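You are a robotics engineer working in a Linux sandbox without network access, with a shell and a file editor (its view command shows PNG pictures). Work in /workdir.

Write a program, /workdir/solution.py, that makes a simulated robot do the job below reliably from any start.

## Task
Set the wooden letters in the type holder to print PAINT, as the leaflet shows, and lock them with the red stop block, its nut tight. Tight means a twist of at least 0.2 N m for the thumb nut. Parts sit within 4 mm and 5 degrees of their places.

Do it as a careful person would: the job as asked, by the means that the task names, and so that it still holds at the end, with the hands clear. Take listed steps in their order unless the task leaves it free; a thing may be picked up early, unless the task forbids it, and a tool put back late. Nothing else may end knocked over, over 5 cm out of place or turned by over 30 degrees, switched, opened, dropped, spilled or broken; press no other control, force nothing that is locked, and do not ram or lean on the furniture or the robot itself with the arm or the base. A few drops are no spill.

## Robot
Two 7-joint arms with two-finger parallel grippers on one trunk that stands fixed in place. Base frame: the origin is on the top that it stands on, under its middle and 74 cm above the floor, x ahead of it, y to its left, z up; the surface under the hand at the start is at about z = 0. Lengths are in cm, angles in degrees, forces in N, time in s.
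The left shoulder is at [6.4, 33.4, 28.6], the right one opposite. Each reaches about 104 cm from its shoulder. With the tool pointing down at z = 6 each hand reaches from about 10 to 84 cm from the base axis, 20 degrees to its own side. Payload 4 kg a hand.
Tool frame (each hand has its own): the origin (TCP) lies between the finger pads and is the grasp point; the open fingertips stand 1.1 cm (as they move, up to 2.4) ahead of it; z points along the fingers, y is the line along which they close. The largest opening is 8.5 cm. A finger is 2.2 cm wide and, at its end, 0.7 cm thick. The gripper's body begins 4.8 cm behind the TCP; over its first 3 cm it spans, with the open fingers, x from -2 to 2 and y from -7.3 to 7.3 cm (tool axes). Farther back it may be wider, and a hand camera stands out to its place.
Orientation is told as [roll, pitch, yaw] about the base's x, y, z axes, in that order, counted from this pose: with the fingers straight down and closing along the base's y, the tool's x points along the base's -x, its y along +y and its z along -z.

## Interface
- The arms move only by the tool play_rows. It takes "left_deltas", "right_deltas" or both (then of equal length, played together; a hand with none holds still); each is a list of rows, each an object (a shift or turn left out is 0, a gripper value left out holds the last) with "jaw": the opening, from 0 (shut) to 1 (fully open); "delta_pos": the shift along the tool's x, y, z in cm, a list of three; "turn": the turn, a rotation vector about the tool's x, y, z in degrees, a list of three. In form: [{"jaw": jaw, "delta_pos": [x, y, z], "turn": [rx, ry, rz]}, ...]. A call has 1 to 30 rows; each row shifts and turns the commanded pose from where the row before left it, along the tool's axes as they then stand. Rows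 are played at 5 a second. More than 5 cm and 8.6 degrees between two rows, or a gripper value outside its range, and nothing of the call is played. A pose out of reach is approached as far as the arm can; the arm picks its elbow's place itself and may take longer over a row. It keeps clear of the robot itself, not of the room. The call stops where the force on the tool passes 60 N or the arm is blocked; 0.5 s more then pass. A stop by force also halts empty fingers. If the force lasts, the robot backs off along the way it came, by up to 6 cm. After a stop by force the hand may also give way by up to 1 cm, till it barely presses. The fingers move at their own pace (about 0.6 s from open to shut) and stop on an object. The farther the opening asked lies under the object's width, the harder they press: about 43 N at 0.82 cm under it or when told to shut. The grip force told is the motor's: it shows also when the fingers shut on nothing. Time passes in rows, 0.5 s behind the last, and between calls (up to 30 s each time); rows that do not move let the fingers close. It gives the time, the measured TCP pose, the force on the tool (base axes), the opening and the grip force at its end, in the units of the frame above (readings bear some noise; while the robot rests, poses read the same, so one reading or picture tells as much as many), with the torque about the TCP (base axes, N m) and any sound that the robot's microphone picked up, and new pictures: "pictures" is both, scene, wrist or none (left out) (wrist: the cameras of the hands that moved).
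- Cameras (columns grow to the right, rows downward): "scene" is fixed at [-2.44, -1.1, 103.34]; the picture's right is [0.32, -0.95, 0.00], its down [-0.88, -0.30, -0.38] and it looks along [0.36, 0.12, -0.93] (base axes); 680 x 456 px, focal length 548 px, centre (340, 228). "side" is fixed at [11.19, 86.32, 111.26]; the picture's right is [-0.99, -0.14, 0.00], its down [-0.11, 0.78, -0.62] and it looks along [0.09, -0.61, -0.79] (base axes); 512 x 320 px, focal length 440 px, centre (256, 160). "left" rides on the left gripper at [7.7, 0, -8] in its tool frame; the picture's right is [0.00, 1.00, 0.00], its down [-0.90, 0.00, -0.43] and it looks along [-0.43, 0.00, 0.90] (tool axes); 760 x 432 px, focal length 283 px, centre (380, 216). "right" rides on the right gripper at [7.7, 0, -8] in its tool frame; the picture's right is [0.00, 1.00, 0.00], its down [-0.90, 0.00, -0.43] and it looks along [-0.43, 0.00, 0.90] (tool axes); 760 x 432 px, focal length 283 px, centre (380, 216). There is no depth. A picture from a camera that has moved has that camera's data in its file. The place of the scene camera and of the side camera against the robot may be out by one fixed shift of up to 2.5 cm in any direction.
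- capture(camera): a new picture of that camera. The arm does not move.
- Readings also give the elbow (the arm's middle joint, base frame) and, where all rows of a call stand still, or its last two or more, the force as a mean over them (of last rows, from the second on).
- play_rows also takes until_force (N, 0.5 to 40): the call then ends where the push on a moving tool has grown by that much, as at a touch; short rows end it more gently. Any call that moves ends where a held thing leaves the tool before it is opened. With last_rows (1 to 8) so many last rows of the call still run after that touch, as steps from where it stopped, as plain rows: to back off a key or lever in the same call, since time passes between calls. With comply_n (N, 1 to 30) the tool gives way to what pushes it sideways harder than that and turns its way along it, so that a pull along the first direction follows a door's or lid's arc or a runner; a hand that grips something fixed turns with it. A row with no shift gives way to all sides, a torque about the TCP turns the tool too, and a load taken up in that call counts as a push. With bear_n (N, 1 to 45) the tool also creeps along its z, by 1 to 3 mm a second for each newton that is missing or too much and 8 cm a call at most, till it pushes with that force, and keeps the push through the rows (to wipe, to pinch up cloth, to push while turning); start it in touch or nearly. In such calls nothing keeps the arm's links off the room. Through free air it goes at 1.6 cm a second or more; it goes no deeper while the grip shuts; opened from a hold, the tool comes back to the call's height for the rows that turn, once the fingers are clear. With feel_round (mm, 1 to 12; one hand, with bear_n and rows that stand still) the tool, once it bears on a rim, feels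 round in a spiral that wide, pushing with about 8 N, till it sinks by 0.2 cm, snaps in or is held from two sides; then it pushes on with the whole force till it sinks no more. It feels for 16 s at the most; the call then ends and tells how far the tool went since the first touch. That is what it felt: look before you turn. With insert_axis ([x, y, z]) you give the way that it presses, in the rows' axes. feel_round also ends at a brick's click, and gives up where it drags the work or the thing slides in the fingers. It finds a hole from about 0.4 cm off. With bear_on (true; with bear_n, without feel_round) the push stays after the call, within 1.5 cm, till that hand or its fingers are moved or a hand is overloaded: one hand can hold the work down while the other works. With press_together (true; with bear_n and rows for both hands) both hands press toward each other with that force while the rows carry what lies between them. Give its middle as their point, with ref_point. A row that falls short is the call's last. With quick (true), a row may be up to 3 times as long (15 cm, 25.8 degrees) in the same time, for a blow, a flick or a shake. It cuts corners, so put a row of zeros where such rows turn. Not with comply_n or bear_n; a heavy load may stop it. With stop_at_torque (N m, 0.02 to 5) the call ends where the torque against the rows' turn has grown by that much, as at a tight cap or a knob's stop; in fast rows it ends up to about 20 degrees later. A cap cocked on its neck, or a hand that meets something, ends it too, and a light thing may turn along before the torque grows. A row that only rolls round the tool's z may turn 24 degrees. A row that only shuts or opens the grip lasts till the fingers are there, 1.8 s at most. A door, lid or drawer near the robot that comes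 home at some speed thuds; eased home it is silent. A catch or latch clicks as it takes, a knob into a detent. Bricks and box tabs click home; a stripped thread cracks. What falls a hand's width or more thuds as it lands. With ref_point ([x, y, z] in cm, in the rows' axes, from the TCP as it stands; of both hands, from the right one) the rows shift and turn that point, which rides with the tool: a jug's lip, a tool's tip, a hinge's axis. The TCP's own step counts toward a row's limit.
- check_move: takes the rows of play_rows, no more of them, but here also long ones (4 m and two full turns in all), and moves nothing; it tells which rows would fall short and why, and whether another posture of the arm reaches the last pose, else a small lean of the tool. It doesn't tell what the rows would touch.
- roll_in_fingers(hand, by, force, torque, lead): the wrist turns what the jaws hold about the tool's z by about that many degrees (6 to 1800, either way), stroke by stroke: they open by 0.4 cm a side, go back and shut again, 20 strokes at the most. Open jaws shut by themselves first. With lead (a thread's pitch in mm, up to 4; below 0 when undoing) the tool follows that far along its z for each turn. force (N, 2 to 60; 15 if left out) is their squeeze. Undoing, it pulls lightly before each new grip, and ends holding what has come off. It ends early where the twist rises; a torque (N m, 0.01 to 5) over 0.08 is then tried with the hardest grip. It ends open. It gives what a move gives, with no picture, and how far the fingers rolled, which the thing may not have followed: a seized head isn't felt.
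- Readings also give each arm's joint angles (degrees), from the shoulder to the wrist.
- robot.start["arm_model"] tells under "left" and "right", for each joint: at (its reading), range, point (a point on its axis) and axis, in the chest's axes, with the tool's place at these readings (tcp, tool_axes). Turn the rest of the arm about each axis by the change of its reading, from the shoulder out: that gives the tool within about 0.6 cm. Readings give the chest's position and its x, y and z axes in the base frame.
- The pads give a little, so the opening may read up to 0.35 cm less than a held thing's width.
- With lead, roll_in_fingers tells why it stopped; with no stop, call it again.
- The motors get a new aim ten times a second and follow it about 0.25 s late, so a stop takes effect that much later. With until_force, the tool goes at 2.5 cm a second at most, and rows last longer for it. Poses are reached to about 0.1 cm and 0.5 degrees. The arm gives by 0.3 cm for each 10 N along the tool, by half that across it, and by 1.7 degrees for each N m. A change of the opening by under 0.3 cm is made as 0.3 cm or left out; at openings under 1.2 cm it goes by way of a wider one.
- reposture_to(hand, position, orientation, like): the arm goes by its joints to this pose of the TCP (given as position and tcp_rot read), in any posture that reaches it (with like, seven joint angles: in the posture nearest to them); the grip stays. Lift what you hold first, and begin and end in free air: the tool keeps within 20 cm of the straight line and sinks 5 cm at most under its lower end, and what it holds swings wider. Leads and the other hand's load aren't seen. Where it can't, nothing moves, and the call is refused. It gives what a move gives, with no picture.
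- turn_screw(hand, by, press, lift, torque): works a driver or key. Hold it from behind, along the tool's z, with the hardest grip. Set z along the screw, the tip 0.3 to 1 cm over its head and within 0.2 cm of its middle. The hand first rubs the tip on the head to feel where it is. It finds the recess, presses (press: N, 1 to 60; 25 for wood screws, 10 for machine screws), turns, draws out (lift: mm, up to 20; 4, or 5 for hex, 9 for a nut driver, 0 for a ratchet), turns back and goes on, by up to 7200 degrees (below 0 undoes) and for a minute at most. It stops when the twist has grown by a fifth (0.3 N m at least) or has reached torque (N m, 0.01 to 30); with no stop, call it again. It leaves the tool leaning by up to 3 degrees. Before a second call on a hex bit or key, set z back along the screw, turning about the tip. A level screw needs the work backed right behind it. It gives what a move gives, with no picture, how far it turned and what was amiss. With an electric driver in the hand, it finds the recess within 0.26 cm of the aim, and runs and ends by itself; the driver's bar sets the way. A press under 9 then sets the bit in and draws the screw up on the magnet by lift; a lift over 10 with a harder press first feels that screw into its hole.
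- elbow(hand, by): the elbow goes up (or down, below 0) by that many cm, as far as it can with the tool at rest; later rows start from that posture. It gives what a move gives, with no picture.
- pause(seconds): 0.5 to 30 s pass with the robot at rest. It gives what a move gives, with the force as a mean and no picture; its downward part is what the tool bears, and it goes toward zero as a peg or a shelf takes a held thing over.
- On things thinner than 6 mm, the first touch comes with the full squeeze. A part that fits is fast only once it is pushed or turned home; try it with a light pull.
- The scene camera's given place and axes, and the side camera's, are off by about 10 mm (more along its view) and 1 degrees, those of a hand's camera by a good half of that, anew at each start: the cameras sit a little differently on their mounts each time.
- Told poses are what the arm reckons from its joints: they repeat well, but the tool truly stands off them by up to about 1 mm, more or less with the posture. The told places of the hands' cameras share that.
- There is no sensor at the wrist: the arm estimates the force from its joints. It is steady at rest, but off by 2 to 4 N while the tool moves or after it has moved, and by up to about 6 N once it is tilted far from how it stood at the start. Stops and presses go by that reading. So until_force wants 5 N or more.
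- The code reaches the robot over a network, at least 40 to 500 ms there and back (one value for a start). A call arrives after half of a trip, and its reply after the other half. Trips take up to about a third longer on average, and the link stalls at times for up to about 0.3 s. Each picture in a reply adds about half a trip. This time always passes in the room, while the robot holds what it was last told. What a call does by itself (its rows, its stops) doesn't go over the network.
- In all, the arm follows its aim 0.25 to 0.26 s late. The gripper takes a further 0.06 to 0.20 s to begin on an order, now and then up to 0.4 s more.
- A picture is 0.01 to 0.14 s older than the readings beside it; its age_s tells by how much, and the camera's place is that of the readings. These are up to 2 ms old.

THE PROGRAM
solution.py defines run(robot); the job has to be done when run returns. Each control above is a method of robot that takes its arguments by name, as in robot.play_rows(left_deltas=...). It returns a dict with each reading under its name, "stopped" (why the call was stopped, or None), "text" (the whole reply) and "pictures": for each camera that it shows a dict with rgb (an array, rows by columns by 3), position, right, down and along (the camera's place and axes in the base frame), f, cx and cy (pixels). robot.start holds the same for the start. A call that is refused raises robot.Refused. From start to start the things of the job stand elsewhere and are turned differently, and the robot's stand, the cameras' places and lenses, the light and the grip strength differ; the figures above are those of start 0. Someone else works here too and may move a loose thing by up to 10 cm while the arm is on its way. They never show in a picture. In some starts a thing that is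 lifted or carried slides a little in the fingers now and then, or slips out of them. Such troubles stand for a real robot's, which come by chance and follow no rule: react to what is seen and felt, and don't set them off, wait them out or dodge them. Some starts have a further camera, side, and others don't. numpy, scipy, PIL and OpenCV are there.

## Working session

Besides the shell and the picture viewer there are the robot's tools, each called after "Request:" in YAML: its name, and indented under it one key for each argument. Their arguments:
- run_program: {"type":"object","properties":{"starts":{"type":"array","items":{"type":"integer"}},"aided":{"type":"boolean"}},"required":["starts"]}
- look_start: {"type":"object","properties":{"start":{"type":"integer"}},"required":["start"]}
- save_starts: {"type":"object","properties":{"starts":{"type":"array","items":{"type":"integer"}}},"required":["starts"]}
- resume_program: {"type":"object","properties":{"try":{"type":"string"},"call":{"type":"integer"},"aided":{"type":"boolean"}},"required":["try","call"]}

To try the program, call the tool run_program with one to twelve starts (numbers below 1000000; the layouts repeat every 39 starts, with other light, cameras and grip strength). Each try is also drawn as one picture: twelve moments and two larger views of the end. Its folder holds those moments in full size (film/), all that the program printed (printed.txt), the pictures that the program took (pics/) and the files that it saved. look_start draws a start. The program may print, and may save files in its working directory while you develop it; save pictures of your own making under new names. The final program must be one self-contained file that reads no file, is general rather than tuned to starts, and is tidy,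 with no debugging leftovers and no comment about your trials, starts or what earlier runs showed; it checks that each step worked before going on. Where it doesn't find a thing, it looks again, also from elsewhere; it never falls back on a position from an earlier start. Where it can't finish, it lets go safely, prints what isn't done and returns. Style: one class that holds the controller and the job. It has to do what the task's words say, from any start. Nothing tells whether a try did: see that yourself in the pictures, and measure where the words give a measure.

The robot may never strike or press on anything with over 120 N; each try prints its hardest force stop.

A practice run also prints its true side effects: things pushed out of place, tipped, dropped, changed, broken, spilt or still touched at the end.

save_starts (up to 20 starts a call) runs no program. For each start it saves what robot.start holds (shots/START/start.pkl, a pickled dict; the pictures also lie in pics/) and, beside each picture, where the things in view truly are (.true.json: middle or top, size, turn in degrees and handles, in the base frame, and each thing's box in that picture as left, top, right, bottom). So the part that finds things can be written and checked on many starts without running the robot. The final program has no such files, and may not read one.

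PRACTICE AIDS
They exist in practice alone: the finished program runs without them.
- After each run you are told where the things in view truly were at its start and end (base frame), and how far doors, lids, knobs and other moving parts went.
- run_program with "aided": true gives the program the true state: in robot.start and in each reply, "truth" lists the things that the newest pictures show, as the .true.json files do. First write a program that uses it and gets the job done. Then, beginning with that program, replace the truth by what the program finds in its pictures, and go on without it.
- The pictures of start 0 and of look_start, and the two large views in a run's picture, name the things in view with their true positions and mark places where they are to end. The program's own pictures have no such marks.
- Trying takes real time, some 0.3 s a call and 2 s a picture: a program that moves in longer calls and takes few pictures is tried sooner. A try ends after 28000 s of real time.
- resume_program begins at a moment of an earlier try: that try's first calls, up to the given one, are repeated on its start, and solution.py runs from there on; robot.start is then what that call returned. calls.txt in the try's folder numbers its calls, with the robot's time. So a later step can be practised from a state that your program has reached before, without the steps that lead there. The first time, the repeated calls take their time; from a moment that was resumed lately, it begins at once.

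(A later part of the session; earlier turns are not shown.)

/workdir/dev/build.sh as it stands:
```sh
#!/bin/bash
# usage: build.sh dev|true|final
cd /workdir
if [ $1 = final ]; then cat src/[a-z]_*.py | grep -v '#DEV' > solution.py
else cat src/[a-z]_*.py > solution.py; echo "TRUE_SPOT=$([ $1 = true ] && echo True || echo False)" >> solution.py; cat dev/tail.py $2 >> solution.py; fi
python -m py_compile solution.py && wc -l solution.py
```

```bash
cd /workdir && cat src/h_job.py; cat dev/tail.py
```

```text
    # ---------------------------------------------------------------- looking for things

    def lose(self, name):
        if name in self.things:
            self.hints[name] = self.things.pop(name)[:3, 3]

    def look_at(self, point, distance, wanted=None):
        """Look down on the point with a hand's camera; tells whether that could be done."""
        eyes = np.array([frame((*point[:2], 0), (0, 0, yaw)) @ frame(turn=(180 + lean, 0, 0))
                         @ frame((0, 0, -distance))
                         for lean in (0, -25, 25) for yaw in range(0, 360, 45)])
        plans = []
        for hand in [self.hand] if self.held else HANDS:
            costs, postures = self.rate(hand, eyes @ inv(self.mount[hand]), OPEN)
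            costs[8:] += 60
            plans += [Record(cost=cost, hand=hand, posture=posture)
                      for cost, posture in zip(costs, postures)]
        plan = self.cheapest(plans)
        if plan:
            self.travel(plan.hand, plan.posture)
            self.spot(self.picture(plan.hand), wanted)
        return bool(plan)

    def find(self, name):
        """See to it that the thing's pose is known.

        Follow hints; without any, look in widening circles, from high up and then from closer.
        """
        near = self.hints.get(name, self.things.get("holder", self.tool[self.hand])[:3, 3])
        looks, followed = [], []
        for distance, spacing in ((40, 21), (26, 9)):
            points = sorted(itertools.product(range(12, 90, spacing), range(-63, 90, spacing)),
                            key=lambda point: norm(point - near[:2]))
            looks += [(point, distance) for point in points
                      if "leaflet" in self.things or norm(point) < 45][:18]
        while name not in self.things:
            hint = self.hints.pop(name, None)
            if hint is not None and all(norm(hint - earlier) > 5 for earlier in followed):
                followed.append(hint)
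                moved = self.look_at(hint, 30, name)
            elif looks:
                moved = self.look_at(*looks.pop(0), name)
            else:
                raise LookupError(f"the {name} is nowhere to be seen")
            if moved and name not in {**self.things, **self.hints}:
                self.spot(self.picture("scene"))

    # ---------------------------------------------------------------- choosing a grip

    def grip(self, name, facing, pitch, height, shift):
        """The tool's pose in a part's frame, and the part's width between the jaws.

        facing turns the part's axes so that z is up and the jaws close along y. The hand leans
        about y by pitch, is off the middle by shift, and its fingertips are height above the foot.
        """
        shape = self.shapes[name]
        _, width, tall = np.abs(shape.size @ facing[:3, :3])
        width = min(width, shape.size.max())
        lean = np.radians(pitch)
        pivot = height - tall / 2 + HALF_FINGER * (abs(np.sin(lean)) + np.cos(lean))
        return (frame(shape.middle) @ facing @ frame((shift, 0, pivot), (180, 0, 0))
                @ frame(turn=(0, pitch, 0)) @ frame((0, 0, HALF_FINGER - self.tip(width)))), width

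    def setting_grips(self, name):
        """The grips with which the part goes into the holder, their width and their drawbacks."""
        yaws, pitches = (range(0, 360, 30), (0,)) if name == "nut" else ((0, 180), (0, -12, 12))
        aside = frame((max(0, HALF_FINGER + 0.2 - self.shapes[name].size[0] / 2), 0, 0))
        grips, drawbacks = [], []
        for yaw, pitch, higher in itertools.product(yaws, pitches, (0, 0.25)):
            grip, width = self.grip(name, frame(turn=(0, 0, yaw)), pitch,
                                    higher + (0.55 if name == "nut" else 1.08), 0)
            grips.append(aside @ grip)
            drawbacks.append(20 * abs(pitch) + 1200 * higher)
        return np.array(grips), width, np.array(drawbacks, float)

    def rate_picking(self, hand, tools, width):
        return self.rate(hand, tools, width + JAW_PLAY, tools @ frame((0, 0, -STANDOFF)), OPEN)

    def rate_placing(self, hand, tools, width):
        return self.rate(hand, tools, width + JAW_PLAY, frame((0, 0, CARRY)) @ tools)

    def direct_plans(self, name):
        """Ways to pick the part up where it lies and set it in the holder with the same grip."""
        if tilt_of(self.things[name]) > (20 if name == "nut" else 50):
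            return
        grips, width, drawbacks = self.setting_grips(name)
        for hand in HANDS:
            placing = self.rate_placing(hand, self.entry(name) @ grips, width)[0]
            for yaw in range(0, 360, SYMMETRY.get(name, 360)):
                pose = self.things[name] @ frame(turn=(0, 0, yaw))
                picking, postures = self.rate_picking(hand, pose @ grips, width)
                for cost, posture, grip in zip(picking + placing / 2 + drawbacks, postures, grips):
                    yield Record(cost=cost, hand=hand, posture=posture, pose=pose, grip=grip,
                                 width=width, stage=None)

    def free_spots(self, pose):
        """Bare spots of the table top, clear of things and near both the pose and the holder."""
        spots = np.array([*self.bare] or [pose[:3, 3] * (1, 1, 0)], float)
        gaps = [norm(spots - self.arms[hand].points[0] * (1, 1, 0), axis=1) - 21 for hand in HANDS]
        gaps.append(norm(spots, axis=1) - 10)
        gaps += [outside(self.shapes[name].boxes[0], apply(inv(other), spots))
                 for name, other in self.things.items() if other is not pose]
        drawback = (norm(spots - self.things.get("holder", pose)[:3, 3], axis=1)
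                    + 0.5 * norm(spots - pose[:3, 3], axis=1)
                    + 15 * np.maximum(0, 8 - np.min(gaps, axis=0)))
        return spots[np.argsort(drawback)[:25:6]]

    def staging_plans(self, name, spot, righting):
        """Ways to move an awkward part to the spot, and if asked to roll it nearer to upright."""
        pose = self.things[name]
        facings = [frame(turn=turn) for turn in Rotation.create_group("O").as_rotvec(degrees=True)]
        facings.sort(key=lambda facing: tilt_of(pose @ facing))
        allowed = tilt_of(facings[0]) + 1 - 45 * righting
        heights, shifts = ((0.2, 0.5), (0,)) if name == "nut" else ((0.35, 1.0), (0, -0.8, 0.8))
        manners = list(itertools.product((0, -22, 22, 40, 55), heights, shifts))
        for hand, facing in itertools.product(HANDS, facings[:4]):
            stages = [frame(spot, (0, 0, yaw)) @ frame(turn=(0, roll, 0)) @ inv(facing)
                      for roll in (0, -77, 77) for yaw in range(0, 360, 45)]
            stages = [nudged(stage, (0, 0, -apply(stage, self.shapes[name].corners)[:, 2].min()))
                      for stage in stages if tilt_of(stage) < allowed]
            if not stages:
                continue
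            grips, (width, *_) = zip(*(self.grip(name, facing, *manner) for manner in manners))
            picking, postures = self.rate_picking(hand, pose @ np.array(grips), width)
            picking += np.abs(manners) @ (2, 800 if name == "nut" else 150, 50)
            moves = list(itertools.product(np.flatnonzero(np.isfinite(picking)), stages))
            if moves:
                tools = np.array([stage @ grips[i] for i, stage in moves])
                for (i, stage), placing in zip(moves, self.rate_placing(hand, tools, width)[0]):
                    yield Record(cost=picking[i] + placing / 2, hand=hand, posture=postures[i],
                                 pose=pose, grip=grips[i], width=width, stage=stage)

    def choose_plan(self, name):
        """The best way to handle the part: straight to the holder, or else via a free spot."""
        options = [self.direct_plans(name)]
        options += [self.staging_plans(name, spot, righting) for righting in (True, False)
                    for spot in self.free_spots(self.things[name])]
        return next(filter(None, map(self.cheapest, options)), None)

    # ---------------------------------------------------------------- handling the parts

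    def approach(self, name):
        """Plan a grip and look closely from there, till plan and picture agree; gives the view."""
        view = None
        for _ in range(5):
            self.find("holder")
            self.find(name)
            plan = self.choose_plan(name)
            if not plan:
                self.lose(name)
                raise RuntimeError(f"there is no way to grip the {name}")
            self.plan = plan
            if (view and view.camera == plan.hand
                    and alike(plan.pose @ plan.grip @ frame((0, 0, -STANDOFF)), view.carrier, 35)
                    and abs(plan.posture[6] - self.joints[plan.hand][6]) < 120):
                return view
            self.travel(plan.hand, plan.posture)
            if self.opening[self.hand] < OPEN - 0.2:
                self.set_jaws(OPEN)
            self.lose(name)
            view = self.picture(self.hand)
            self.spot(view, name)
            view = view if name in self.things else None
        raise RuntimeError(f"the {name} could not be approached")

    def straddle(self, name, view):
        """Bring the open fingers down around the part, after a last look from just above it."""
        plan = self.plan
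        self.set_jaws(plan.width + JAW_PLAY)
        self.glide(plan.pose @ plan.grip @ frame((0, 0, -3.2)))
        views = [view, self.picture(self.hand)]
        pose = self.fit(name, plan.pose, views, (1, 1, 1, 5, 5, 5), others=self.things)[0]
        if tilt_of(pose) < 3.5:
            pose = self.fit(name, levelled(pose), views, (1, 1, 1, 0, 0, 5), 3, self.things)[0]
        if name == "nut":
            pose = spun(pose, plan.pose)
        quality = self.fit(name, pose, views[1:], (0.1, 0.1, 0.1, 1, 1, 1), 2, self.things)[1]
        print("  close", name, round(quality, 2), pose[:3, 3].round(2), round(tilt_of(pose), 1), (inv(plan.pose) @ pose)[:3, 3].round(2), turn_of(inv(plan.pose) @ pose).round(1))  #DEV
        if quality < 0.4:
            raise RuntimeError(f"the {name} is no longer where it was")
        self.things[name] = pose
        self.glide(pose @ plan.grip @ frame((0, 0, -2.2)))
        self.glide(pose @ plan.grip, step=0.25, until_force=8)
        if norm((inv(self.tool[self.hand]) @ pose @ plan.grip)[:3, 3]) > 0.45:
            raise RuntimeError(f"the fingers met something above the {name}")

    def take(self, name):
        """Shut the fingers, which centres and squares the part between them, and lift it."""
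        self.set_jaws(self.plan.width - 0.8)
        miss = inv(self.tool[self.hand]) @ self.things[name] @ self.plan.grip
        self.held[name] = (frame(miss[:3, 3] * (1, 0, 1), turn_of(miss) * (0, 1, 0))
                           @ inv(self.plan.grip))
        self.lose(name)
        self.check_hold(name)
        self.rise(CARRY + 1)
        self.check_hold(name)
        if self.plan.stage is None and self.opening[self.hand] > self.plan.width + 0.08:
            raise RuntimeError(f"the {name} sits askew in the fingers")

    def holding(self):
        return -0.4 < self.opening[self.hand] - self.plan.width < 0.25

    def check_hold(self, name):
        if not self.holding():
            raise RuntimeError(f"the {name} isn't properly in the fingers")

    def carry(self, name, *goals):
        """Bring the held part to just above the handiest of the goals."""
        tools = np.array([nudged(goal, (0, 0, lift)) for goal in goals for lift in (0, 1)])
        costs, postures = self.rate_placing(self.hand, tools @ inv(self.held[name]),
                                            self.plan.width)
        costs[1::2] += 300
        plan = self.cheapest(Record(cost=cost, hand=self.hand, posture=posture)
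                             for cost, posture in zip(costs, postures))
        if not plan:
            raise RuntimeError(f"the {name} can't be put in place as it is held")
        self.travel(self.hand, plan.posture)
        self.check_hold(name)

    def release(self, name):
        """Open the fingers a little and draw them back."""
        if name in self.held:
            self.things[name] = self.tool[self.hand] @ self.held.pop(name)
        self.set_jaws(max(self.opening[self.hand], self.plan.width - 0.2) + JAW_PLAY)
        self.withdraw()

    def withdraw(self):
        self.glide(self.tool[self.hand] @ frame((0, 0, -7)))

    def put_down(self, name):
        """Lower the held part until it stands, and let go."""
        tool = self.tool[self.hand]
        height = apply(tool @ self.held[name], self.shapes[name].corners)[:, 2].min()
        self.glide(nudged(tool, (0, 0, -height - 0.1)), step=0.25, until_force=8)
        self.release(name)

    def entry(self, name):
        """The pose in which the part goes into the holder, a little off its place."""
        return self.things["holder"] @ self.places[name] @ frame(ENTRY.get(name, ENTRY["letter"]))

    def aim(self, name):
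        """Measure the held part and the holder in one picture; tells if the holder was there."""
        self.check_hold(name)
        view = self.picture(self.hand)
        self.measure_held(name, view)
        return self.track_holder(view)

    def lower(self, name):
        """Take the held part to the holder and down to its rim; gives the tool's pose for entry."""
        hover = (0, 0, {"stop": 3.1, "nut": 1.0}.get(name, 1.6))
        for _ in range(4):
            self.find("holder")
            self.carry(name, self.entry(name))
            if self.aim(name):
                self.glide(nudged(self.entry(name), hover) @ inv(self.held[name]), step=0.7)
                if self.aim(name):
                    return self.entry(name) @ inv(self.held[name])
            self.rise(CARRY)
        raise RuntimeError("the holder could not be measured")

    def insert(self, name):
        """Set the held block in the channel, feeling round if it catches, and slide it home."""
        goal = self.lower(name)
        self.glide(nudged(goal, (0, 0, (self.tool[self.hand] - goal)[2, 3] - 0.3)), step=0.2)
        self.glide(nudged(goal, (0, 0, -0.05)), step=0.15, until_force=8)
        for width in (3, 5, None):
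            self.check_hold(name)
            if (self.tool[self.hand] - goal)[2, 3] < 0.35:
                break
            if not width:
                raise RuntimeError(f"the {name} doesn't go into the channel")
            self.play([{}] * 4, bear_n=10, feel_round=width)

        along = self.things["holder"][:3, 0]
        home = nudged(goal, -ENTRY.get(name, ENTRY["letter"])[0] * along)
        for push in range(3):
            gap = (self.tool[self.hand] - home)[:3, 3] @ along
            if push and gap < 0.12:
                break
            self.glide(nudged(self.tool[self.hand], (0, 0, 0.05) - (gap + 0.25) * along),
                       step=0.08, until_force=8)
        self.release(name)

    def on_stud(self):
        miss = inv(self.entry("nut")) @ self.things["nut"]
        return norm(miss[:2, 3]) < 0.35 and tilt_of(miss) < 12

    def start_nut(self):
        """Set the held nut on the stud."""
        goal = self.lower("nut")
        self.glide(nudged(goal, (0, 0, 0.4)), step=0.2)
        self.glide(nudged(goal, (0, 0, -0.3)), step=0.1, until_force=6)
        self.check_hold("nut")
        self.things["nut"] = self.tool[self.hand] @ self.held.pop("nut")

    def tighten(self):
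        """Roll the nut down its thread until it takes the twist, following it by eye."""
        for margin in (1.5, 1.5, 1.5, 1.5, 1.25, 1.1):
            reply = self.read(self.robot.roll_in_fingers(hand=self.hand, by=1800, force=15,
                                                         torque=margin * TIGHT, lead=1.0))
            if reply["stopped"] or not self.sits("nut", ENTRY["nut"][2]):
                break
            nut = spun(levelled(self.things["nut"]), self.tool[self.hand])
            self.glide(nut @ self.setting_grips("nut")[0][0], step=0.2)
        self.release("nut")
        if "torque asked" not in (reply["stopped"] or ""):
            raise RuntimeError("the nut didn't come tight")

    def recover(self, name):
        """After a setback, put down what is still in the hand and get clear."""
        if self.plan:
            self.tried[self.plan.hand].append(self.plan.pose @ self.plan.grip)
        if self.held and self.holding():
            self.rise(max(0, 9 - self.tool[self.hand][2, 3]))
            pose = self.tool[self.hand] @ self.held[name]
            foot = *pose[:2, 3], apply(pose, self.shapes[name].corners)[:, 2].min()
            with contextlib.suppress(RuntimeError, self.robot.Refused):
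                self.carry(name, *(nudged(pose, spot - foot) for spot in self.free_spots(pose)))
            self.put_down(name)
        elif self.held:
            self.release(name)
            self.lose(name)
        elif self.tool[self.hand][2, 3] < 9:
            self.withdraw()

    # ---------------------------------------------------------------- the job

    def survey(self):
        """Raise the hands, find the leaflet and the holder, and clear the space over them."""
        pictures = self.robot.start["pictures"]
        for camera in pictures:
            self.spot(self.view_of(camera, pictures[camera]))
        for self.hand in HANDS:
            self.rise(max(0, WAITING - self.tool[self.hand][2, 3]))
            self.spot(self.picture(self.hand))
        self.rest = dict(self.joints)
        self.find("leaflet")
        self.find("holder")
        for hand in reversed(HANDS):
            self.choose_rest(hand)
        self.spot(self.picture("scene"))
        self.look_at(self.things["holder"][:3, 3], 40)

    def set_part(self, name):
        """Take the part to its place, or to a spot where it can be gripped better."""
        self.plan = None
        self.straddle(name, self.approach(name))
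        if name == "nut" and self.on_stud():
            self.tighten()
        else:
            self.take(name)
            if self.plan.stage is not None:
                self.carry(name, self.plan.stage)
                self.put_down(name)
                return
            if name == "nut":
                self.start_nut()
                self.tighten()
            else:
                self.insert(name)
        if not self.sits(name):
            raise RuntimeError(f"the {name} doesn't sit in its place")
        self.seat(name)

    def work(self):
        troubles = RuntimeError, self.robot.Refused
        try:
            self.survey()
            for name in ORDER:
                for _ in range(ATTEMPTS):
                    try:
                        self.set_part(name)
                    except troubles as trouble:
                        print(f"Setback: {trouble}")
                        self.recover(name)
                    if name in self.seated:
                        break
                else:
                    break
        except (LookupError, *troubles) as trouble:
            print(f"Giving up: {trouble}")
        with contextlib.suppress(*troubles):
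            for name in list(self.held):
                self.put_down(name)
            self.travel(self.hand, self.rest[self.hand])
        left = ORDER[len(self.seated):]
        print(f"Not done: {', '.join(left)} not in place, the type isn't locked." if left
              else "PAINT is set and locked.")


def run(robot):
    Typesetter(robot).work()

# ======== DEV TAIL
import pickle, time, traceback, sys
np.set_printoptions(suppress=True, linewidth=200, precision=2)
TN={'type holder':'holder','stop block':'stop','thumb nut':'nut','poster type leaflet':'leaflet',**{f'letter {c.lower()} block':c for c in WIDTH}}
class Wrap:
    def __init__(s,r): s.r=r;s.start=r.start;s.Refused=r.Refused;s.truth=r.start.get('truth');s.n=0;s.t=0
    def __getattr__(s,k):
        def f(**a):
            st=[x.name for x in traceback.extract_stack()[:-1] if x.name not in('<genexpr>','<module>','_run_code','_run_module_as_main','play','run','work','set_part')][-3:]
            s.n+=1
            try: o=getattr(s.r,k)(**a)
            except Exception as e: print(f'#{s.n}',st,k,'REFUSED',e);raise
            if k=='capture': s.truth=o.get('truth');print(f'#{s.n}','/'.join(st),a['camera']);return o
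            h=a.get('hand') or ('left' if 'left_deltas' in a else 'right');s.t=o['t']
            extra=[l for l in o['text'].split('\n') if not l.startswith(('t:','left','right','chest','stops so'))]
            print(f'#{s.n}','/'.join(st),h[0],o['t'],o[h+'_position'],o[h+'_tcp_rot'],'F',o[h+'_wrist_force'],'w',o[h+'_gripper_width'],np.round(o[h+'_joint angles']).astype(int).tolist() if k!='play_rows' else '',' | '.join(extra)[:200].replace('the force on the tool changed by as much as was asked; the commanded pose now lies on the row\'s line, as far along as the tool got','touch'))
            return o
        return f
class Dev(Typesetter):
    def view_of(s,camera,picture):
        v=super().view_of(camera,picture);v.truth=s.robot.truth
        pic={k:(x if k!='rgb' else cv2.imencode('.png',np.asarray(x))[1]) for k,x in picture.items()}
        pickle.dump(dict(plan=s.plan and vars(s.plan),camera=camera,pic=pic,truth=v.truth,**{k:getattr(s,k) for k in('tool','joints','opening','mount','told_mount','things','held','seated','hand','rest','arms','table_samples','places','sharpness','bare','tried')}),open(f'v{s.robot.n:03d}_{camera}.pkl','wb'))
        return v
    def spot(s,view,wanted=None):
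        t0=time.process_time();super().spot(view,wanted)
        T={TN[t['name']]:t for t in view.truth or [] if t['name'] in TN};F={r.name:r for r in view.log if r.taken}
        def d(r):
            if r.name=='leaflet': return ''
            if r.name in T: return '%.1f'%norm(apply(r.pose,s.shapes[r.name].middle)[:2]-T[r.name]['centre'][:2])
            return '(%.0f,%.0f)'%tuple(r.pose[:2,3])
        print('  spot',wanted,round(time.process_time()-t0,1),'s',' '.join(n+':'+d(r)+('/t%.0f'%tilt_of(r.pose) if tilt_of(r.pose)>5 and n!='leaflet' else '') for n,r in F.items()),'missed',[n for n in T if n not in F and n not in s.seated])
    def choose_plan(s,name):
        t0=time.process_time();p=super().choose_plan(name)
        print('  plan',name,round(time.process_time()-t0,1),'s',p and (p.hand,round(p.cost),p.width,p.stage is not None and p.stage[:3,3].round(1).tolist()));return p
def run(robot):
    import io,contextlib
    t0=time.process_time();d=Dev(Wrap(robot));b=io.StringIO()
    try:
        with contextlib.redirect_stdout(b): d.work()
    finally:
        L=b.getvalue();open('log.txt','w').write(L)
        print(' | '.join(l.replace('Setback: the ','')[:60] for l in L.split('\n') if l and l[0] not in '# ')[-600:],'cpu',round(time.process_time()-t0))
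```

```bash
cd /workdir && dev/build.sh dev
```

```text
1464 solution.py
```

Request:
run_program:
  starts: [28,29,30,31,32,33]
  aided: true

```text
start 28: the program ran to its end; ended at 569 s after 198 calls; force stops 0; side effects: none; picture: runs/019_start28/film.png
truly, at the start (base frame, cm): type holder middle [24.7, -1.9, 1.7], turned -85.0 degrees; letter t block middle [33.9, 5.5, 1.2], turned 162.0 degrees; letter n block middle [48.5, 26.5, 1.2], turned 13.0 degrees; letter i block middle [22.7, 32.0, 1.8], turned -60.0 degrees; letter a block middle [26.4, 16.2, 1.8], turned -81.0 degrees; letter p block middle [38.7, 27.0, 1.2], turned 105.0 degrees; stop block middle [36.2, -32.2, 0.9], turned 33.0 degrees; thumb nut middle [34.5, -14.3, 0.7], turned -127.0 degrees; poster type leaflet middle [48.6, -0.6, 13.3], turned -90.0 degrees; letter e block middle [29.2, 27.3, 1.8], turned -95.0 degrees; letter board middle [24.7, 25.9, 0.3], turned -92.0 degrees; letter l block middle [20.2, 23.4, 1.8], turned -94.0 degrees; stop block board middle [23.8, -27.6, 0.3], turned -74.0 degrees
truly, at the end (base frame, cm): type holder middle [23.6, -1.5, 1.7], turned -89.0 degrees; letter t block middle [23.6, 7.8, 2.1], turned -89.0 degrees; letter n block middle [23.6, 4.2, 2.1], turned -89.0 degrees; letter i block middle [23.6, 1.6, 2.1], turned -89.0 degrees; letter a block middle [23.6, -1.1, 2.1], turned -89.0 degrees; letter p block middle [23.6, -4.7, 2.1], turned -89.0 degrees; stop block middle [23.7, -9.3, 1.8], turned -89.0 degrees; thumb nut middle [23.7, -10.3, 3.4], turned -147.0 degrees; purple painting shirt middle [27.0, 69.1, 0.6], its own corners (two of the hem, then the upper outer ends) [[10.3, 46.0, 0.8],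 [43.6, 46.0, 0.3], [52.2, 80.5, 0.3], [1.8, 80.5, 0.8]], the middle of its top edge [27.0, 89.4, 0.6], 100% lying open; orange painting shirt middle [23.0, 69.1, 0.2], its own corners (two of the hem, then the upper outer ends) [[6.3, 46.0, 0.2], [39.7, 46.0, 0.2], [48.2, 80.6, 0.2], [-2.2, 80.6, 0.3]], the middle of its top edge [23.0, 89.4, 0.2], 100% lying open; letter e block middle [29.2, 27.3, 1.8], turned -95.0 degrees; stop block board middle [23.8, -27.6, 0.3], turned -74.0 degrees; letter board middle [24.7, 25.9, 0.3], turned -92.0 degrees; pink rag middle [15.9, -74.7, 1.8], its own corners [[15.5, -78.4, 0.1], [20.3, -66.7, 0.3], [18.6, -69.4, 2.5], [9.4, -85.8, 0.1]], 29% lying open
nut didn't come tight | PAINT is set and locked. cpu 97

start 29: the program ran to its end; ended at 711 s after 252 calls; force stops 0; side effects: none; picture: runs/019_start29/film.png
truly, at the start (base frame, cm): type holder middle [35.4, -14.8, 1.7], turned -92.0 degrees; letter t block middle [42.4, 6.4, 1.8], turned -152.0 degrees; letter n block middle [26.8, -8.5, 1.2], turned 110.0 degrees; letter i block middle [46.6, 19.6, 0.8], turned 26.0 degrees; letter a block middle [12.8, 24.2, 1.2], turned -125.0 degrees; letter p block middle [46.6, 12.8, 1.2], turned -94.0 degrees; stop block middle [46.0, -42.1, 0.9], turned 125.0 degrees; thumb nut middle [43.1, -26.5, 0.7], turned -158.0 degrees; letter l block middle [30.5, 8.9, 1.8], turned -92.0 degrees; letter e block middle [39.4, 13.1, 1.8], turned -93.0 degrees; letter board middle [35.0, 11.5, 0.3], turned -90.0 degrees; poster type leaflet middle [59.8, -15.1, 13.3], turned -89.0 degrees; stop block board middle [32.8, -43.1, 0.3], turned -81.0 degrees
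truly, at the end (base frame, cm): type holder middle [35.4, -13.9, 1.7], turned -92.0 degrees; letter t block middle [35.7, -4.6, 2.1], turned -92.0 degrees; letter n block middle [35.5, -8.2, 2.1], turned 88.0 degrees; letter i block middle [35.5, -10.8, 2.1], turned 88.0 degrees; letter a block middle [35.4, -13.5, 2.1], turned -92.0 degrees; letter p block middle [35.3, -17.1, 2.1], turned -92.0 degrees; stop block middle [35.1, -21.7, 1.8], turned -92.0 degrees; thumb nut middle [35.1, -22.7, 3.4], turned 176.0 degrees; purple painting shirt middle [37.0, 54.1, 0.6], its own corners (two of the hem, then the upper outer ends) [[20.3, 31.0, 0.8], [53.6, 31.0, 0.3], [62.1, 65.5, 0.3], [11.8, 65.5, 0.8]], the middle of its top edge [37.0, 74.4, 0.6], 100% lying open; orange painting shirt middle [33.0, 54.1, 0.2], its own corners (two of the hem, then the upper outer ends) [[16.3, 31.0, 0.2], [49.7, 31.0, 0.2], [58.2, 65.6, 0.2], [7.7, 65.6, 0.3]], the middle of its top edge [33.0, 74.4, 0.2], 100% lying open; stop block board middle [32.8, -43.1, 0.3], turned -81.0 degrees
I doesn't sit in its place | I could not be approached | PAINT is set and locked. cpu 169

start 30: the program ran to its end; ended at 36 s after 8 calls; force stops 0; side effects: none; picture: runs/019_start30/film.png
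truly, at the start (base frame, cm): type holder middle [35.0, -16.5, 1.7], turned -90.0 degrees; letter t block middle [18.9, 2.2, 1.2], turned -100.0 degrees; letter n block middle [42.6, 20.8, 1.8], turned -33.0 degrees; letter i block middle [43.5, -4.0, 1.2], turned -85.0 degrees; letter a block middle [43.9, -23.7, 1.2], turned 64.0 degrees; letter p block middle [36.0, 1.6, 1.8], turned -162.0 degrees; stop block middle [23.0, -22.8, 0.9], turned 45.0 degrees; thumb nut middle [51.0, -47.3, 0.7], turned 71.0 degrees; poster type leaflet middle [59.7, -16.1, 13.3], turned -90.0 degrees; letter e block middle [39.4, 13.1, 1.8], turned -93.0 degrees; stop block board middle [33.1, -44.3, 0.3], turned -85.0 degrees; letter board middle [35.0, 11.5, 0.3], turned -90.0 degrees; letter l block middle [30.5, 8.9, 1.8], turned -92.0 degrees
truly, at the end (base frame, cm): type holder middle [35.0, -16.5, 1.7], turned -90.0 degrees; letter t block middle [18.9, 2.2, 1.2], turned -100.0 degrees; letter n block middle [42.6, 20.8, 1.8], turned -33.0 degrees; letter i block middle [43.5, -4.0, 1.2], turned -85.0 degrees; letter a block middle [43.9, -23.7, 1.2], turned 64.0 degrees; letter p block middle [36.0, 1.6, 1.8], turned -162.0 degrees; stop block middle [23.0, -22.8, 0.9], turned 45.0 degrees; thumb nut middle [51.0, -47.3, 0.7], turned 71.0 degrees; poster type leaflet middle [59.7, -16.1, 13.3], turned -90.0 degrees; stop block board middle [33.1, -44.3, 0.3], turned -85.0 degrees; letter e block middle [39.4, 13.1, 1.8], turned -93.0 degrees; letter board middle [35.0, 11.5, 0.3], turned -90.0 degrees; letter l block middle [30.5, 8.9, 1.8], turned -92.0 degrees
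Giving up: there is no free way for the left arm | Not done: T, N, I, A, P, stop, nut not in place, the type is cpu 20

start 31: the program ran to its end; ended at 920 s after 211 calls; force stops 0; side effects: none; picture: runs/019_start31/film.png
truly, at the start (base frame, cm): type holder middle [33.2, -5.5, 1.7], turned -87.0 degrees; letter t block middle [41.8, 2.2, 1.2], turned 6.0 degrees; letter n block middle [17.2, 22.1, 1.2], turned -137.0 degrees; letter i block middle [51.9, 23.0, 1.2], turned -134.0 degrees; letter a block middle [32.7, 25.0, 1.8], turned -88.0 degrees; letter p block middle [57.3, 29.3, 1.2], turned -96.0 degrees; stop block middle [40.3, -33.0, 1.4], turned -36.0 degrees; thumb nut middle [17.0, -14.0, 0.7], turned 178.0 degrees; letter e block middle [39.4, 23.1, 1.8], turned -93.0 degrees; letter l block middle [30.5, 18.9, 1.8], turned -92.0 degrees; letter board middle [35.0, 21.5, 0.3], turned -90.0 degrees; poster type leaflet middle [58.5, -8.5, 13.3], turned -88.0 degrees; stop block board middle [34.7, -33.9, 0.3], turned -84.0 degrees
truly, at the end (base frame, cm): type holder middle [32.2, -9.8, 1.7], turned -93.0 degrees; letter t block middle [32.7, -0.5, 2.1], turned -93.0 degrees; letter n block middle [32.5, -4.0, 2.1], turned -93.0 degrees; letter i block middle [32.3, -6.6, 2.1], turned 87.0 degrees; letter a block middle [32.2, -9.4, 2.1], turned -93.0 degrees; letter p block middle [32.0, -13.0, 2.1], turned -93.0 degrees; stop block middle [31.8, -17.6, 1.8], turned -93.0 degrees; thumb nut middle [31.7, -18.6, 3.4], turned -179.0 degrees; purple painting shirt middle [37.0, 64.1, 0.6], its own corners (two of the hem, then the upper outer ends) [[20.3, 41.0, 0.8], [53.6, 41.0, 0.3], [62.1, 75.5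, 0.3], [11.8, 75.5, 0.8]], the middle of its top edge [37.0, 84.4, 0.6], 100% lying open; orange painting shirt middle [33.0, 64.1, 0.2], its own corners (two of the hem, then the upper outer ends) [[16.3, 41.0, 0.2], [49.6, 41.0, 0.2], [58.2, 75.6, 0.2], [7.7, 75.6, 0.3]], the middle of its top edge [33.0, 84.4, 0.2], 100% lying open; stop block board middle [34.7, -33.9, 0.3], turned -84.0 degrees; letter e block middle [39.4, 23.1, 1.8], turned -93.0 degrees; pink rag middle [25.9, -79.7, 1.8], its own corners [[25.6, -83.3, 0.1], [30.3, -71.7, 0.3], [28.6, -74.4, 2.5], [19.4, -90.8, 0.1]], 29% lying open; letter board middle [35.0, 21.5, 0.3], turned -90.0 degrees
nut didn't come tight | nut didn't come tight | PAINT is set and locked. cpu 92

start 32: the program ran to its end; ended at 659 s after 194 calls; force stops 0; side effects: none; picture: runs/019_start32/film.png
truly, at the start (base frame, cm): type holder middle [33.9, -6.2, 1.7], turned -92.0 degrees; letter t block middle [44.8, 23.2, 1.5], turned -158.0 degrees; letter n block middle [44.0, 6.7, 1.2], turned 14.0 degrees; letter i block middle [35.0, 32.6, 1.8], turned -102.0 degrees; letter a block middle [24.4, -7.6, 1.2], turned -137.0 degrees; letter p block middle [45.6, -10.9, 1.2], turned 28.0 degrees; stop block middle [43.5, -2.5, 0.9], turned -150.0 degrees; thumb nut middle [32.4, -26.9, 1.3], turned -86.0 degrees; letter e block middle [38.3, 23.4, 1.8], turned -89.0 degrees; poster type leaflet middle [61.3, -4.9, 13.3], turned -90.0 degrees; letter board middle [34.0, 21.5, 0.3], turned -86.0 degrees; letter l block middle [29.7, 18.6, 1.8], turned -88.0 degrees; stop block board middle [35.2, -33.1, 0.3], turned -88.0 degrees
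truly, at the end (base frame, cm): type holder middle [33.9, -6.3, 1.7], turned -92.0 degrees; letter t block middle [34.3, 3.0, 2.1], turned -92.0 degrees; letter n block middle [34.2, -0.5, 2.1], turned 88.0 degrees; letter i block middle [34.1, -3.1, 2.1], turned -92.0 degrees; letter a block middle [33.9, -5.9, 2.1], turned -92.0 degrees; letter p block middle [33.8, -9.5, 2.1], turned -92.0 degrees; stop block middle [33.6, -14.1, 1.8], turned -92.0 degrees; thumb nut middle [33.6, -15.1, 3.4], turned -103.0 degrees; purple painting shirt middle [37.0, 64.1, 0.6], its own corners (two of the hem, then the upper outer ends) [[20.3, 41.0, 0.8], [53.6, 41.0, 0.3], [62.1, 75.5, 0.3], [11.8, 75.5, 0.8]], the middle of its top edge [37.0, 84.4, 0.6], 100% lying open; orange painting shirt middle [33.0, 64.1, 0.2], its own corners (two of the hem, then the upper outer ends) [[16.3, 41.0, 0.2], [49.6, 41.0, 0.2], [58.2, 75.6, 0.2], [7.7, 75.6, 0.3]], the middle of its top edge [33.0, 84.4, 0.2], 100% lying open; stop block board middle [35.2, -33.1, 0.3], turned -88.0 degrees; letter e block middle [38.3, 23.4, 1.8], turned -89.0 degrees; pink rag middle [25.9, -79.7, 1.8], its own corners [[25.6, -83.3, 0.1], [30.3, -71.7, 0.3], [28.6, -74.4, 2.5], [19.4, -90.8, 0.1]], 29% lying open; letter board middle [34.0, 21.5, 0.3], turned -86.0 degrees
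nut didn't come tight | PAINT is set and locked. cpu 103

start 33: the program ran to its end; ended at 508 s after 168 calls; force stops 0; side effects: none; picture: runs/019_start33/film.png
truly, at the start (base frame, cm): type holder middle [25.0, -1.5, 1.7], turned -90.0 degrees; letter t block middle [14.8, 10.3, 1.2], turned -160.0 degrees; letter n block middle [42.4, 36.2, 1.2], turned 164.0 degrees; letter i block middle [35.1, 3.8, 1.2], turned -46.0 degrees; letter a block middle [11.4, -7.4, 1.2], turned -71.0 degrees; letter p block middle [39.4, 25.3, 1.2], turned 174.0 degrees; stop block middle [31.5, -25.8, 1.5], turned -33.0 degrees; thumb nut middle [35.9, -19.0, 0.7], turned 136.0 degrees; poster type leaflet middle [50.0, -0.6, 13.3], turned -90.0 degrees; letter e block middle [29.1, 29.3, 1.8], turned -93.0 degrees; letter board middle [24.7, 27.7, 0.3], turned -90.0 degrees; letter l block middle [20.2, 25.1, 1.8], turned -92.0 degrees; stop block board middle [27.2, -25.1, 0.3], turned -85.0 degrees
truly, at the end (base frame, cm): type holder middle [25.0, -1.5, 1.7], turned -90.0 degrees; letter t block middle [25.0, 7.8, 2.1], turned -90.0 degrees; letter n block middle [25.0, 4.2, 2.1], turned 90.0 degrees; letter i block middle [25.0, 1.6, 2.1], turned -90.0 degrees; letter a block middle [25.0, -1.1, 2.1], turned -90.0 degrees; letter p block middle [25.0, -4.7, 2.1], turned -90.0 degrees; stop block middle [25.0, -9.3, 1.8], turned -90.0 degrees; thumb nut middle [25.0, -10.3, 3.4], turned -179.0 degrees; purple painting shirt middle [27.0, 69.1, 0.6], its own corners (two of the hem, then the upper outer ends) [[10.3, 46.0, 0.8], [43.6, 46.0, 0.3], [52.2, 80.5, 0.3], [1.8, 80.5, 0.8]], the middle of its top edge [27.0, 89.4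, 0.6], 100% lying open; letter e block middle [29.1, 29.3, 1.8], turned -93.0 degrees; orange painting shirt middle [23.0, 69.1, 0.2], its own corners (two of the hem, then the upper outer ends) [[6.3, 46.0, 0.2], [39.7, 46.0, 0.2], [48.2, 80.6, 0.2], [-2.2, 80.6, 0.3]], the middle of its top edge [23.0, 89.4, 0.2], 100% lying open; letter board middle [24.7, 27.7, 0.3], turned -90.0 degrees; stop block board middle [27.2, -25.1, 0.3], turned -85.0 degrees; letter l block middle [20.2, 25.1, 1.8], turned -92.0 degrees; pink rag middle [15.9, -74.7, 1.8], its own corners [[15.5, -78.4, 0.1], [20.3, -66.7, 0.3], [18.6, -69.4, 2.5], [9.4, -85.8, 0.1]], 29% lying open
PAINT is set and locked. cpu 70
```

```bash
cd /workdir && cat runs/019_start30/log.txt | cut -c1-220; echo; grep -n "holder" runs/019_start31/log.txt | grep -v spot | cut -c1-120 | awk '{print}' | head -60
```

```text
  spot None 3.3 s holder:0.6 stop:0.9 A:1.0 P:0.7 nut:1.4 missed ['T', 'N', 'I', 'leaflet', 'E', 'L']
  spot None 2.6 s leaflet: A:0.1 nut:0.1 missed ['holder', 'T', 'N', 'I', 'P', 'stop', 'E', 'L']
  spot None 1.3 s leaflet: missed ['holder', 'T', 'N', 'I', 'A', 'P', 'stop', 'nut', 'E', 'L']
  spot None 2.9 s leaflet: holder:0.8 stop:1.2 A:1.8 P:3.3 nut:1.9 missed ['T', 'N', 'I', 'E', 'L']
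#1 survey/rise/glide l 12.9 [59.97, 0.39, 32.93] [0.0, 0.1, 0.0] F [0.3, 0.7, 0.1] w 8.53  
#2 survey/picture left
  spot None 3.2 s leaflet: nut:0.2 missed ['holder', 'T', 'N', 'I', 'A', 'P', 'stop', 'E', 'L']
#3 survey/rise/glide r 18.3 [55.75, -39.36, 33.02] [0.0, -0.1, 0.0] F [0.6, 1.2, 0.5] w 8.53  
#4 survey/picture right
  spot None 3.5 s leaflet: A:0.0 I:0.1 nut:0.1 missed ['holder', 'T', 'N', 'P', 'stop', 'E', 'L']
#5 look_at/travel/swing r 26.1 [33.5, -13.37, 19.65] [-0.4, 25.3, 134.8] F [2.3, -0.5, 0.9] w 8.53 [69, 15, 14, 118, 26, 54, -118] 
#6 find/look_at/picture right
  spot holder 1.2 s holder:0.2 stop:0.1 A:0.1 I:0.1 missed ['T', 'N', 'P', 'nut', 'leaflet', 'L', 'E']
#7 choose_rest/travel/swing r 31.6 [40.95, -31.74, 25.21] [10.9, 8.9, 140.5] F [-0.1, 1.0, 0.3] w 8.53 [21, 11, 8, 107, 13, 66, -59] 
#8 choose_rest/travel/swing r 35.5 [37.2, -51.07, 32.99] [0.1, 0.0, 149.9] F [2.1, 1.6, -0.4] w 8.53 [-27, 7, 4, 95, 0, 78, 0] 
Giving up: there is no free way for the left arm
Not done: T, N, I, A, P, stop, nut not in place, the type isn't locked.

34:  holder 0.48 [-0.    0.19  0.02] [0.1 0.1 0.2]
38:  holder 0.47 [0.   0.02 0.03] [-0. -0. -0.]
45:  holder 0.92 [-0.13 -0.02 -0.04] [-0.  0. -0.]
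69:  holder 0.95 [0.05 0.15 0.1 ] [0.1 0.  0.1]
73:  holder 0.87 [-0.02 -0.04 -0.01] [ 0.  -0.   0.1]
80:  holder 0.94 [0.03 0.01 0.01] [-0.2 -0.  -0.1]
102:  holder 0.93 [-0.07 -0.13 -0.09] [0.1 0.  0. ]
106:  holder 0.89 [-0.02 -0.03  0.02] [-0. -0. -0.]
113:  holder 0.96 [ 0.    0.02 -0.03] [-0.  0.  0.]
132:  holder 0.82 [0.01 0.04 0.02] [ 0.1  0.  -0. ]
136:  holder 0.75 [-0.   -0.02  0.  ] [-0.1 -0.  -0. ]
143:  holder 0.93 [-0.   -0.02 -0.01] [ 0. -0. -0.]
164:  holder 0.89 [0.09 0.02 0.04] [-0. -0.  0.]
168:  holder 0.91 [-0.02 -0.02  0.02] [-0.  -0.  -0.1]
175:  holder 0.79 [-0.06  0.01 -0.07] [0.  0.1 0.2]
196:  holder 0.83 [0.14 0.01 0.04] [ 0.1 -0.1  0.1]
200:  holder 0.81 [-0.07 -0.04  0.03] [0.1 0.  0. ]
207:  holder 0.89 [ 0.07  0.05 -0.03] [-0.1 -0.   0. ]
229:  holder 0.91 [-0.14 -0.03 -0.02] [ 0.1 -0.  -0. ]
233:  holder 0.87 [-0.02  0.02  0.04] [ 0.1  0.  -0.1]
238:  holder 0.97 [0.25 0.05 0.02] [-0.1  0.1 -0.1]
244:  holder 0.86 [0.01 0.02 0.01] [-0.1 -0.  -0.1]
250:  holder 0.95 [-0.01 -0.03  0.  ] [ 0.1  0.  -0.1]
272:  holder 0.95 [0.17 0.06 0.07] [ 0.1  0.1 -0.2]
278:  holder 0.92 [-0.03 -0.04  0.05] [ 0.1 -0.   0.3]
284:  holder 0.96 [ 0.03  0.02 -0.01] [-0.1  0.1 -0.2]
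309:  holder 0.93 [-0.09  0.04  0.02] [0.2 0.2 0. ]
```

```bash
cd /workdir && n=$(grep -n "start_nut" runs/019_start31/log.txt | head -1 | cut -d: -f1); tail -n +$n runs/019_start31/log.txt | grep -v "^#.*left$\|right$" | cut -c1-330 | tail -n +8 | head -70
```

```text
  sits nut 0.84 [ 0.09  0.   -0.05] [-0.   0.1  0. ]
#161 tighten/glide l 393.7 [33.65, -14.15, 5.74] [0.4, -0.1, -105.3] F [0.5, -0.7, 0.0] w 3.93  
#162 tighten/glide l 394.5 [33.65, -14.16, 5.77] [0.5, 0.0, -105.3] F [0.4, -0.7, 0.1] w 3.93  
#163 tighten l 467.0 [33.63, -14.23, 5.61] [-0.3, -0.4, -85.4] F [-1.0, -2.2, -0.7] w 3.87 [32, 61, -56, 82, 53, 64, 169] fingers rolled: 880.0 | strokes: 6
  holder 0.86 [0.01 0.02 0.01] [-0.1 -0.  -0.1]
  sits nut 0.78 [ 0.06  0.01 -0.25] [-0.   0.1 -0. ]
#165 tighten/glide l 473.9 [33.62, -14.27, 5.66] [0.1, 0.1, 64.4] F [0.3, -1.6, -0.3] w 3.87  
#166 tighten/glide l 475.7 [33.62, -14.32, 5.62] [0.3, 0.1, 94.5] F [0.9, -2.3, -0.6] w 3.87  
#167 tighten l 546.4 [33.62, -14.43, 5.54] [-0.1, 0.0, -75.3] F [-0.1, -1.4, -0.9] w 3.93 [34, 59, -52, 82, 49, 63, 161] fingers rolled: 890.0 | strokes: 6
  holder 0.95 [-0.01 -0.03  0.  ] [ 0.1  0.  -0.1]
  sits nut 0.85 [ 0.12  0.01 -0.45] [-0.   0.1  0. ]
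#169 tighten/glide l 549.2 [33.71, -14.32, 5.46] [-0.1, -0.2, -104.3] F [0.2, -0.8, -1.3] w 3.93  
#170 tighten/glide l 550.0 [33.8, -14.24, 5.49] [0.0, -0.2, -104.3] F [-0.2, -1.0, -1.0] w 3.93  
#171 tighten l 566.8 [33.64, -14.17, 5.79] [-0.7, 1.7, 75.4] F [0.5, -2.3, -1.0] w 0.0 [26, 74, -80, 84, 74, 80, -3] fingers rolled: 0.0 | strokes: 0 | stopped: the grip shut on nothing
#172 tighten/release/set_jaws l 567.8 [33.63, -14.16, 5.79] [-0.7, 1.7, 75.4] F [0.6, -2.4, -0.8] w 3.27  
#173 release/withdraw/glide l 569.4 [33.58, -13.91, 12.81] [-0.7, 1.7, 75.4] F [0.4, -1.2, -1.4] w 3.27  
Setback: the nut didn't come tight
  plan nut 1.8 s ('left', 392, np.float64(2.6), False)
#174 approach/travel/swing l 574.5 [33.58, -14.6, 14.42] [0.3, -0.4, 92.5] F [-0.6, 0.0, -1.3] w 3.27 [46, 44, -26, 77, 20, 64, 13] 
#175 approach/set_jaws l 575.9 [33.59, -14.59, 14.41] [0.3, -0.4, 92.5] F [-0.7, 0.0, -1.4] w 8.52  
  spot nut 2.0 s leaflet: holder:0.0 nut:0.3 missed ['L', 'E']
  plan nut 1.7 s ('left', 673, np.float64(2.6), False)
#177 straddle/set_jaws l 581.0 [33.59, -14.59, 14.41] [0.3, -0.4, 92.5] F [-0.7, 0.0, -1.3] w 3.48  
#178 straddle/glide l 582.5 [32.58, -16.27, 8.37] [0.4, -0.8, 92.5] F [-1.1, -1.4, -0.2] w 3.48  
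  close nut 0.95 [ 32.59 -16.4    2.64] 0.0 [0.2  0.06 0.56] [ 0.7 -1.1  0. ]
#180 straddle/glide l 583.6 [32.72, -16.49, 8.06] [0.0, -0.2, 92.5] F [-1.6, -1.3, -0.3] w 3.48  
#181 straddle/glide l 586.1 [32.54, -16.4, 5.68] [0.0, -0.2, 92.5] F [-0.9, -1.7, -0.4] w 3.48  
#182 tighten l 660.5 [32.64, -16.44, 5.95] [-0.2, -0.3, -77.3] F [0.0, -1.2, -1.1] w 3.87 [36, 60, -52, 79, 49, 64, 162] fingers rolled: 711.0 | strokes: 7
  holder 0.95 [0.17 0.06 0.07] [ 0.1  0.1 -0.2]
  sits nut 0.85 [ 0.03 -0.02 -0.31] [-0.   0.1  0. ]
#184 tighten/glide l 667.5 [32.59, -16.49, 5.65] [0.2, 0.3, 72.9] F [-0.6, -1.3, -0.6] w 3.87  
#185 tighten/glide l 669.2 [32.57, -16.49, 5.62] [0.3, -0.1, 102.9] F [0.4, -1.7, -0.2] w 3.87  
#186 tighten l 735.9 [32.66, -16.49, 5.63] [-0.1, 0.3, -62.5] F [-0.2, -1.1, -1.1] w 3.96 [38, 59, -48, 78, 46, 63, 150] fingers rolled: 706.0 | strokes: 6
  holder 0.92 [-0.03 -0.04  0.05] [ 0.1 -0.   0.3]
  sits nut 0.89 [ 0.01 -0.03 -0.3 ] [-0.   0.1  0. ]
#188 tighten/glide l 743.1 [32.64, -16.45, 5.62] [0.4, 0.2, 87.7] F [-0.8, -0.6, 0.5] w 3.96  
#189 tighten/glide l 744.9 [32.64, -16.5, 5.6] [0.4, 0.0, 117.4] F [0.2, -0.5, -0.5] w 3.96  
#190 tighten l 813.9 [32.78, -16.59, 5.8] [-0.6, 0.2, -71.2] F [0.6, -0.9, 0.6] w 3.84 [36, 61, -52, 78, 49, 65, 157] fingers rolled: 910.0 | strokes: 6
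  holder 0.96 [ 0.03  0.02 -0.01] [-0.1  0.1 -0.2]
  sits nut 0.83 [-0.   -0.03 -0.3 ] [-0.   0.1 -0. ]
#192 tighten/glide l 817.0 [32.8, -16.57, 5.62] [-0.4, -0.2, -103.8] F [0.4, 1.6, 0.4] w 3.84  
#193 tighten/glide l 817.7 [32.81, -16.57, 5.65] [-0.4, -0.2, -103.8] F [0.3, 1.6, 0.4] w 3.84  
#194 tighten l 834.9 [32.91, -16.2, 6.0] [-0.7, 0.1, 76.3] F [1.3, -0.4, -0.9] w 0.0 [30, 74, -79, 79, 73, 82, -3] fingers rolled: 0.0 | strokes: 0 | stopped: the grip shut on nothing
#195 tighten/release/set_jaws l 836.1 [32.91, -16.2, 6.0] [-0.7, 0.1, 76.3] F [1.2, -0.4, -0.9] w 3.27  
#196 release/withdraw/glide l 837.6 [32.83, -16.17, 13.08] [-0.7, 0.1, 76.3] F [1.1, -1.7, -0.7] w 3.27  
Setback: the nut didn't come tight
  plan nut 1.6 s ('left', 538, np.float64(2.6), False)
#197 approach/travel/swing l 842.0 [27.67, -12.43, 8.65] [-3.8, -12.6, 120.9] F [0.5, -2.4, -1.9] w 3.27 [46, 55, -39, 75, 32, 75, -30] 
#198 approach/travel/swing l 844.5 [32.64, -16.56, 14.62] [-0.2, -0.2, 179.6] F [-0.9, -1.4, 0.2] w 3.27 [62, 42, 0, 74, 0, 64, -61] 
#199 approach/set_jaws l 845.9 [32.64, -16.56, 14.61] [-0.2, -0.2, 179.5] F [-0.9, -1.4, 0.1] w 8.52  
  spot nut 1.6 s holder:0.1 nut:0.5 missed ['leaflet', 'L', 'E']
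  plan nut 2.0 s ('left', 659, np.float64(2.6), False)
#201 straddle/set_jaws l 851.2 [32.64, -16.56, 14.6] [-0.2, -0.2, 179.5] F [-0.8, -1.4, 0.1] w 3.57  
#202 straddle/glide l 852.8 [31.55, -18.8, 8.39] [-0.3, -3.5, 179.5] F [0.2, -1.4, 1.0] w 3.57  
  close nut 0.83 [ 31.5  -18.62   2.69] 3.8 [-0.08  0.27  0.7 ] [-0.1 -0.5 -0. ]
#204 straddle/glide l 853.8 [32.03, -18.59, 8.06] [0.3, -4.3, 179.5] F [-0.1, -1.1, 0.9] w 3.57  
#205 straddle/glide l 856.2 [31.72, -18.54, 5.75] [0.2, -3.9, 179.5] F [1.5, -0.1, 0.6] w 3.57  
#206 tighten l 911.1 [31.79, -18.53, 6.03] [3.1, 1.4, 66.4] F [1.5, -0.2, -0.1] w 3.93 [49, 54, -25, 73, 20, 58, 38] fingers rolled: 455.0 | strokes: 7 | stopped: the twist at the wrist rose to the torque asked for
#207 tighten/release/set_jaws l 912.5 [31.79, -18.53, 6.02] [3.1, 1.4, 66.4] F [1.7, -0.1, -0.2] w 4.8  
#208 release/withdraw/glide l 914.1 [32.2, -18.5, 13.08] [3.1, 1.4, 66.4] F [0.7, -0.3, -1.1] w 4.8  
  holder 0.93 [-0.09  0.04  0.02] [0.2 0.2 0. ]
  sits nut 0.9 [-0.03 -0.04  0.  ] [-0.  0.  0.]
#210 travel/swing l 917.1 [52.07, 19.81, 24.61] [-1.5, -2.7, 136.4] F [0.7, -1.8, -0.5] w 4.8 [10, 28, -13, 82, 9, 73, 20] 
#211 travel/swing l 919.6 [37.05, 51.08, 32.96] [-0.1, 0.1, -150.1] F [-0.3, -1.2, -1.6] w 4.8 [-28, 7, 2, 95, 0, 78, 1] 
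PAINT is set and locked.
```

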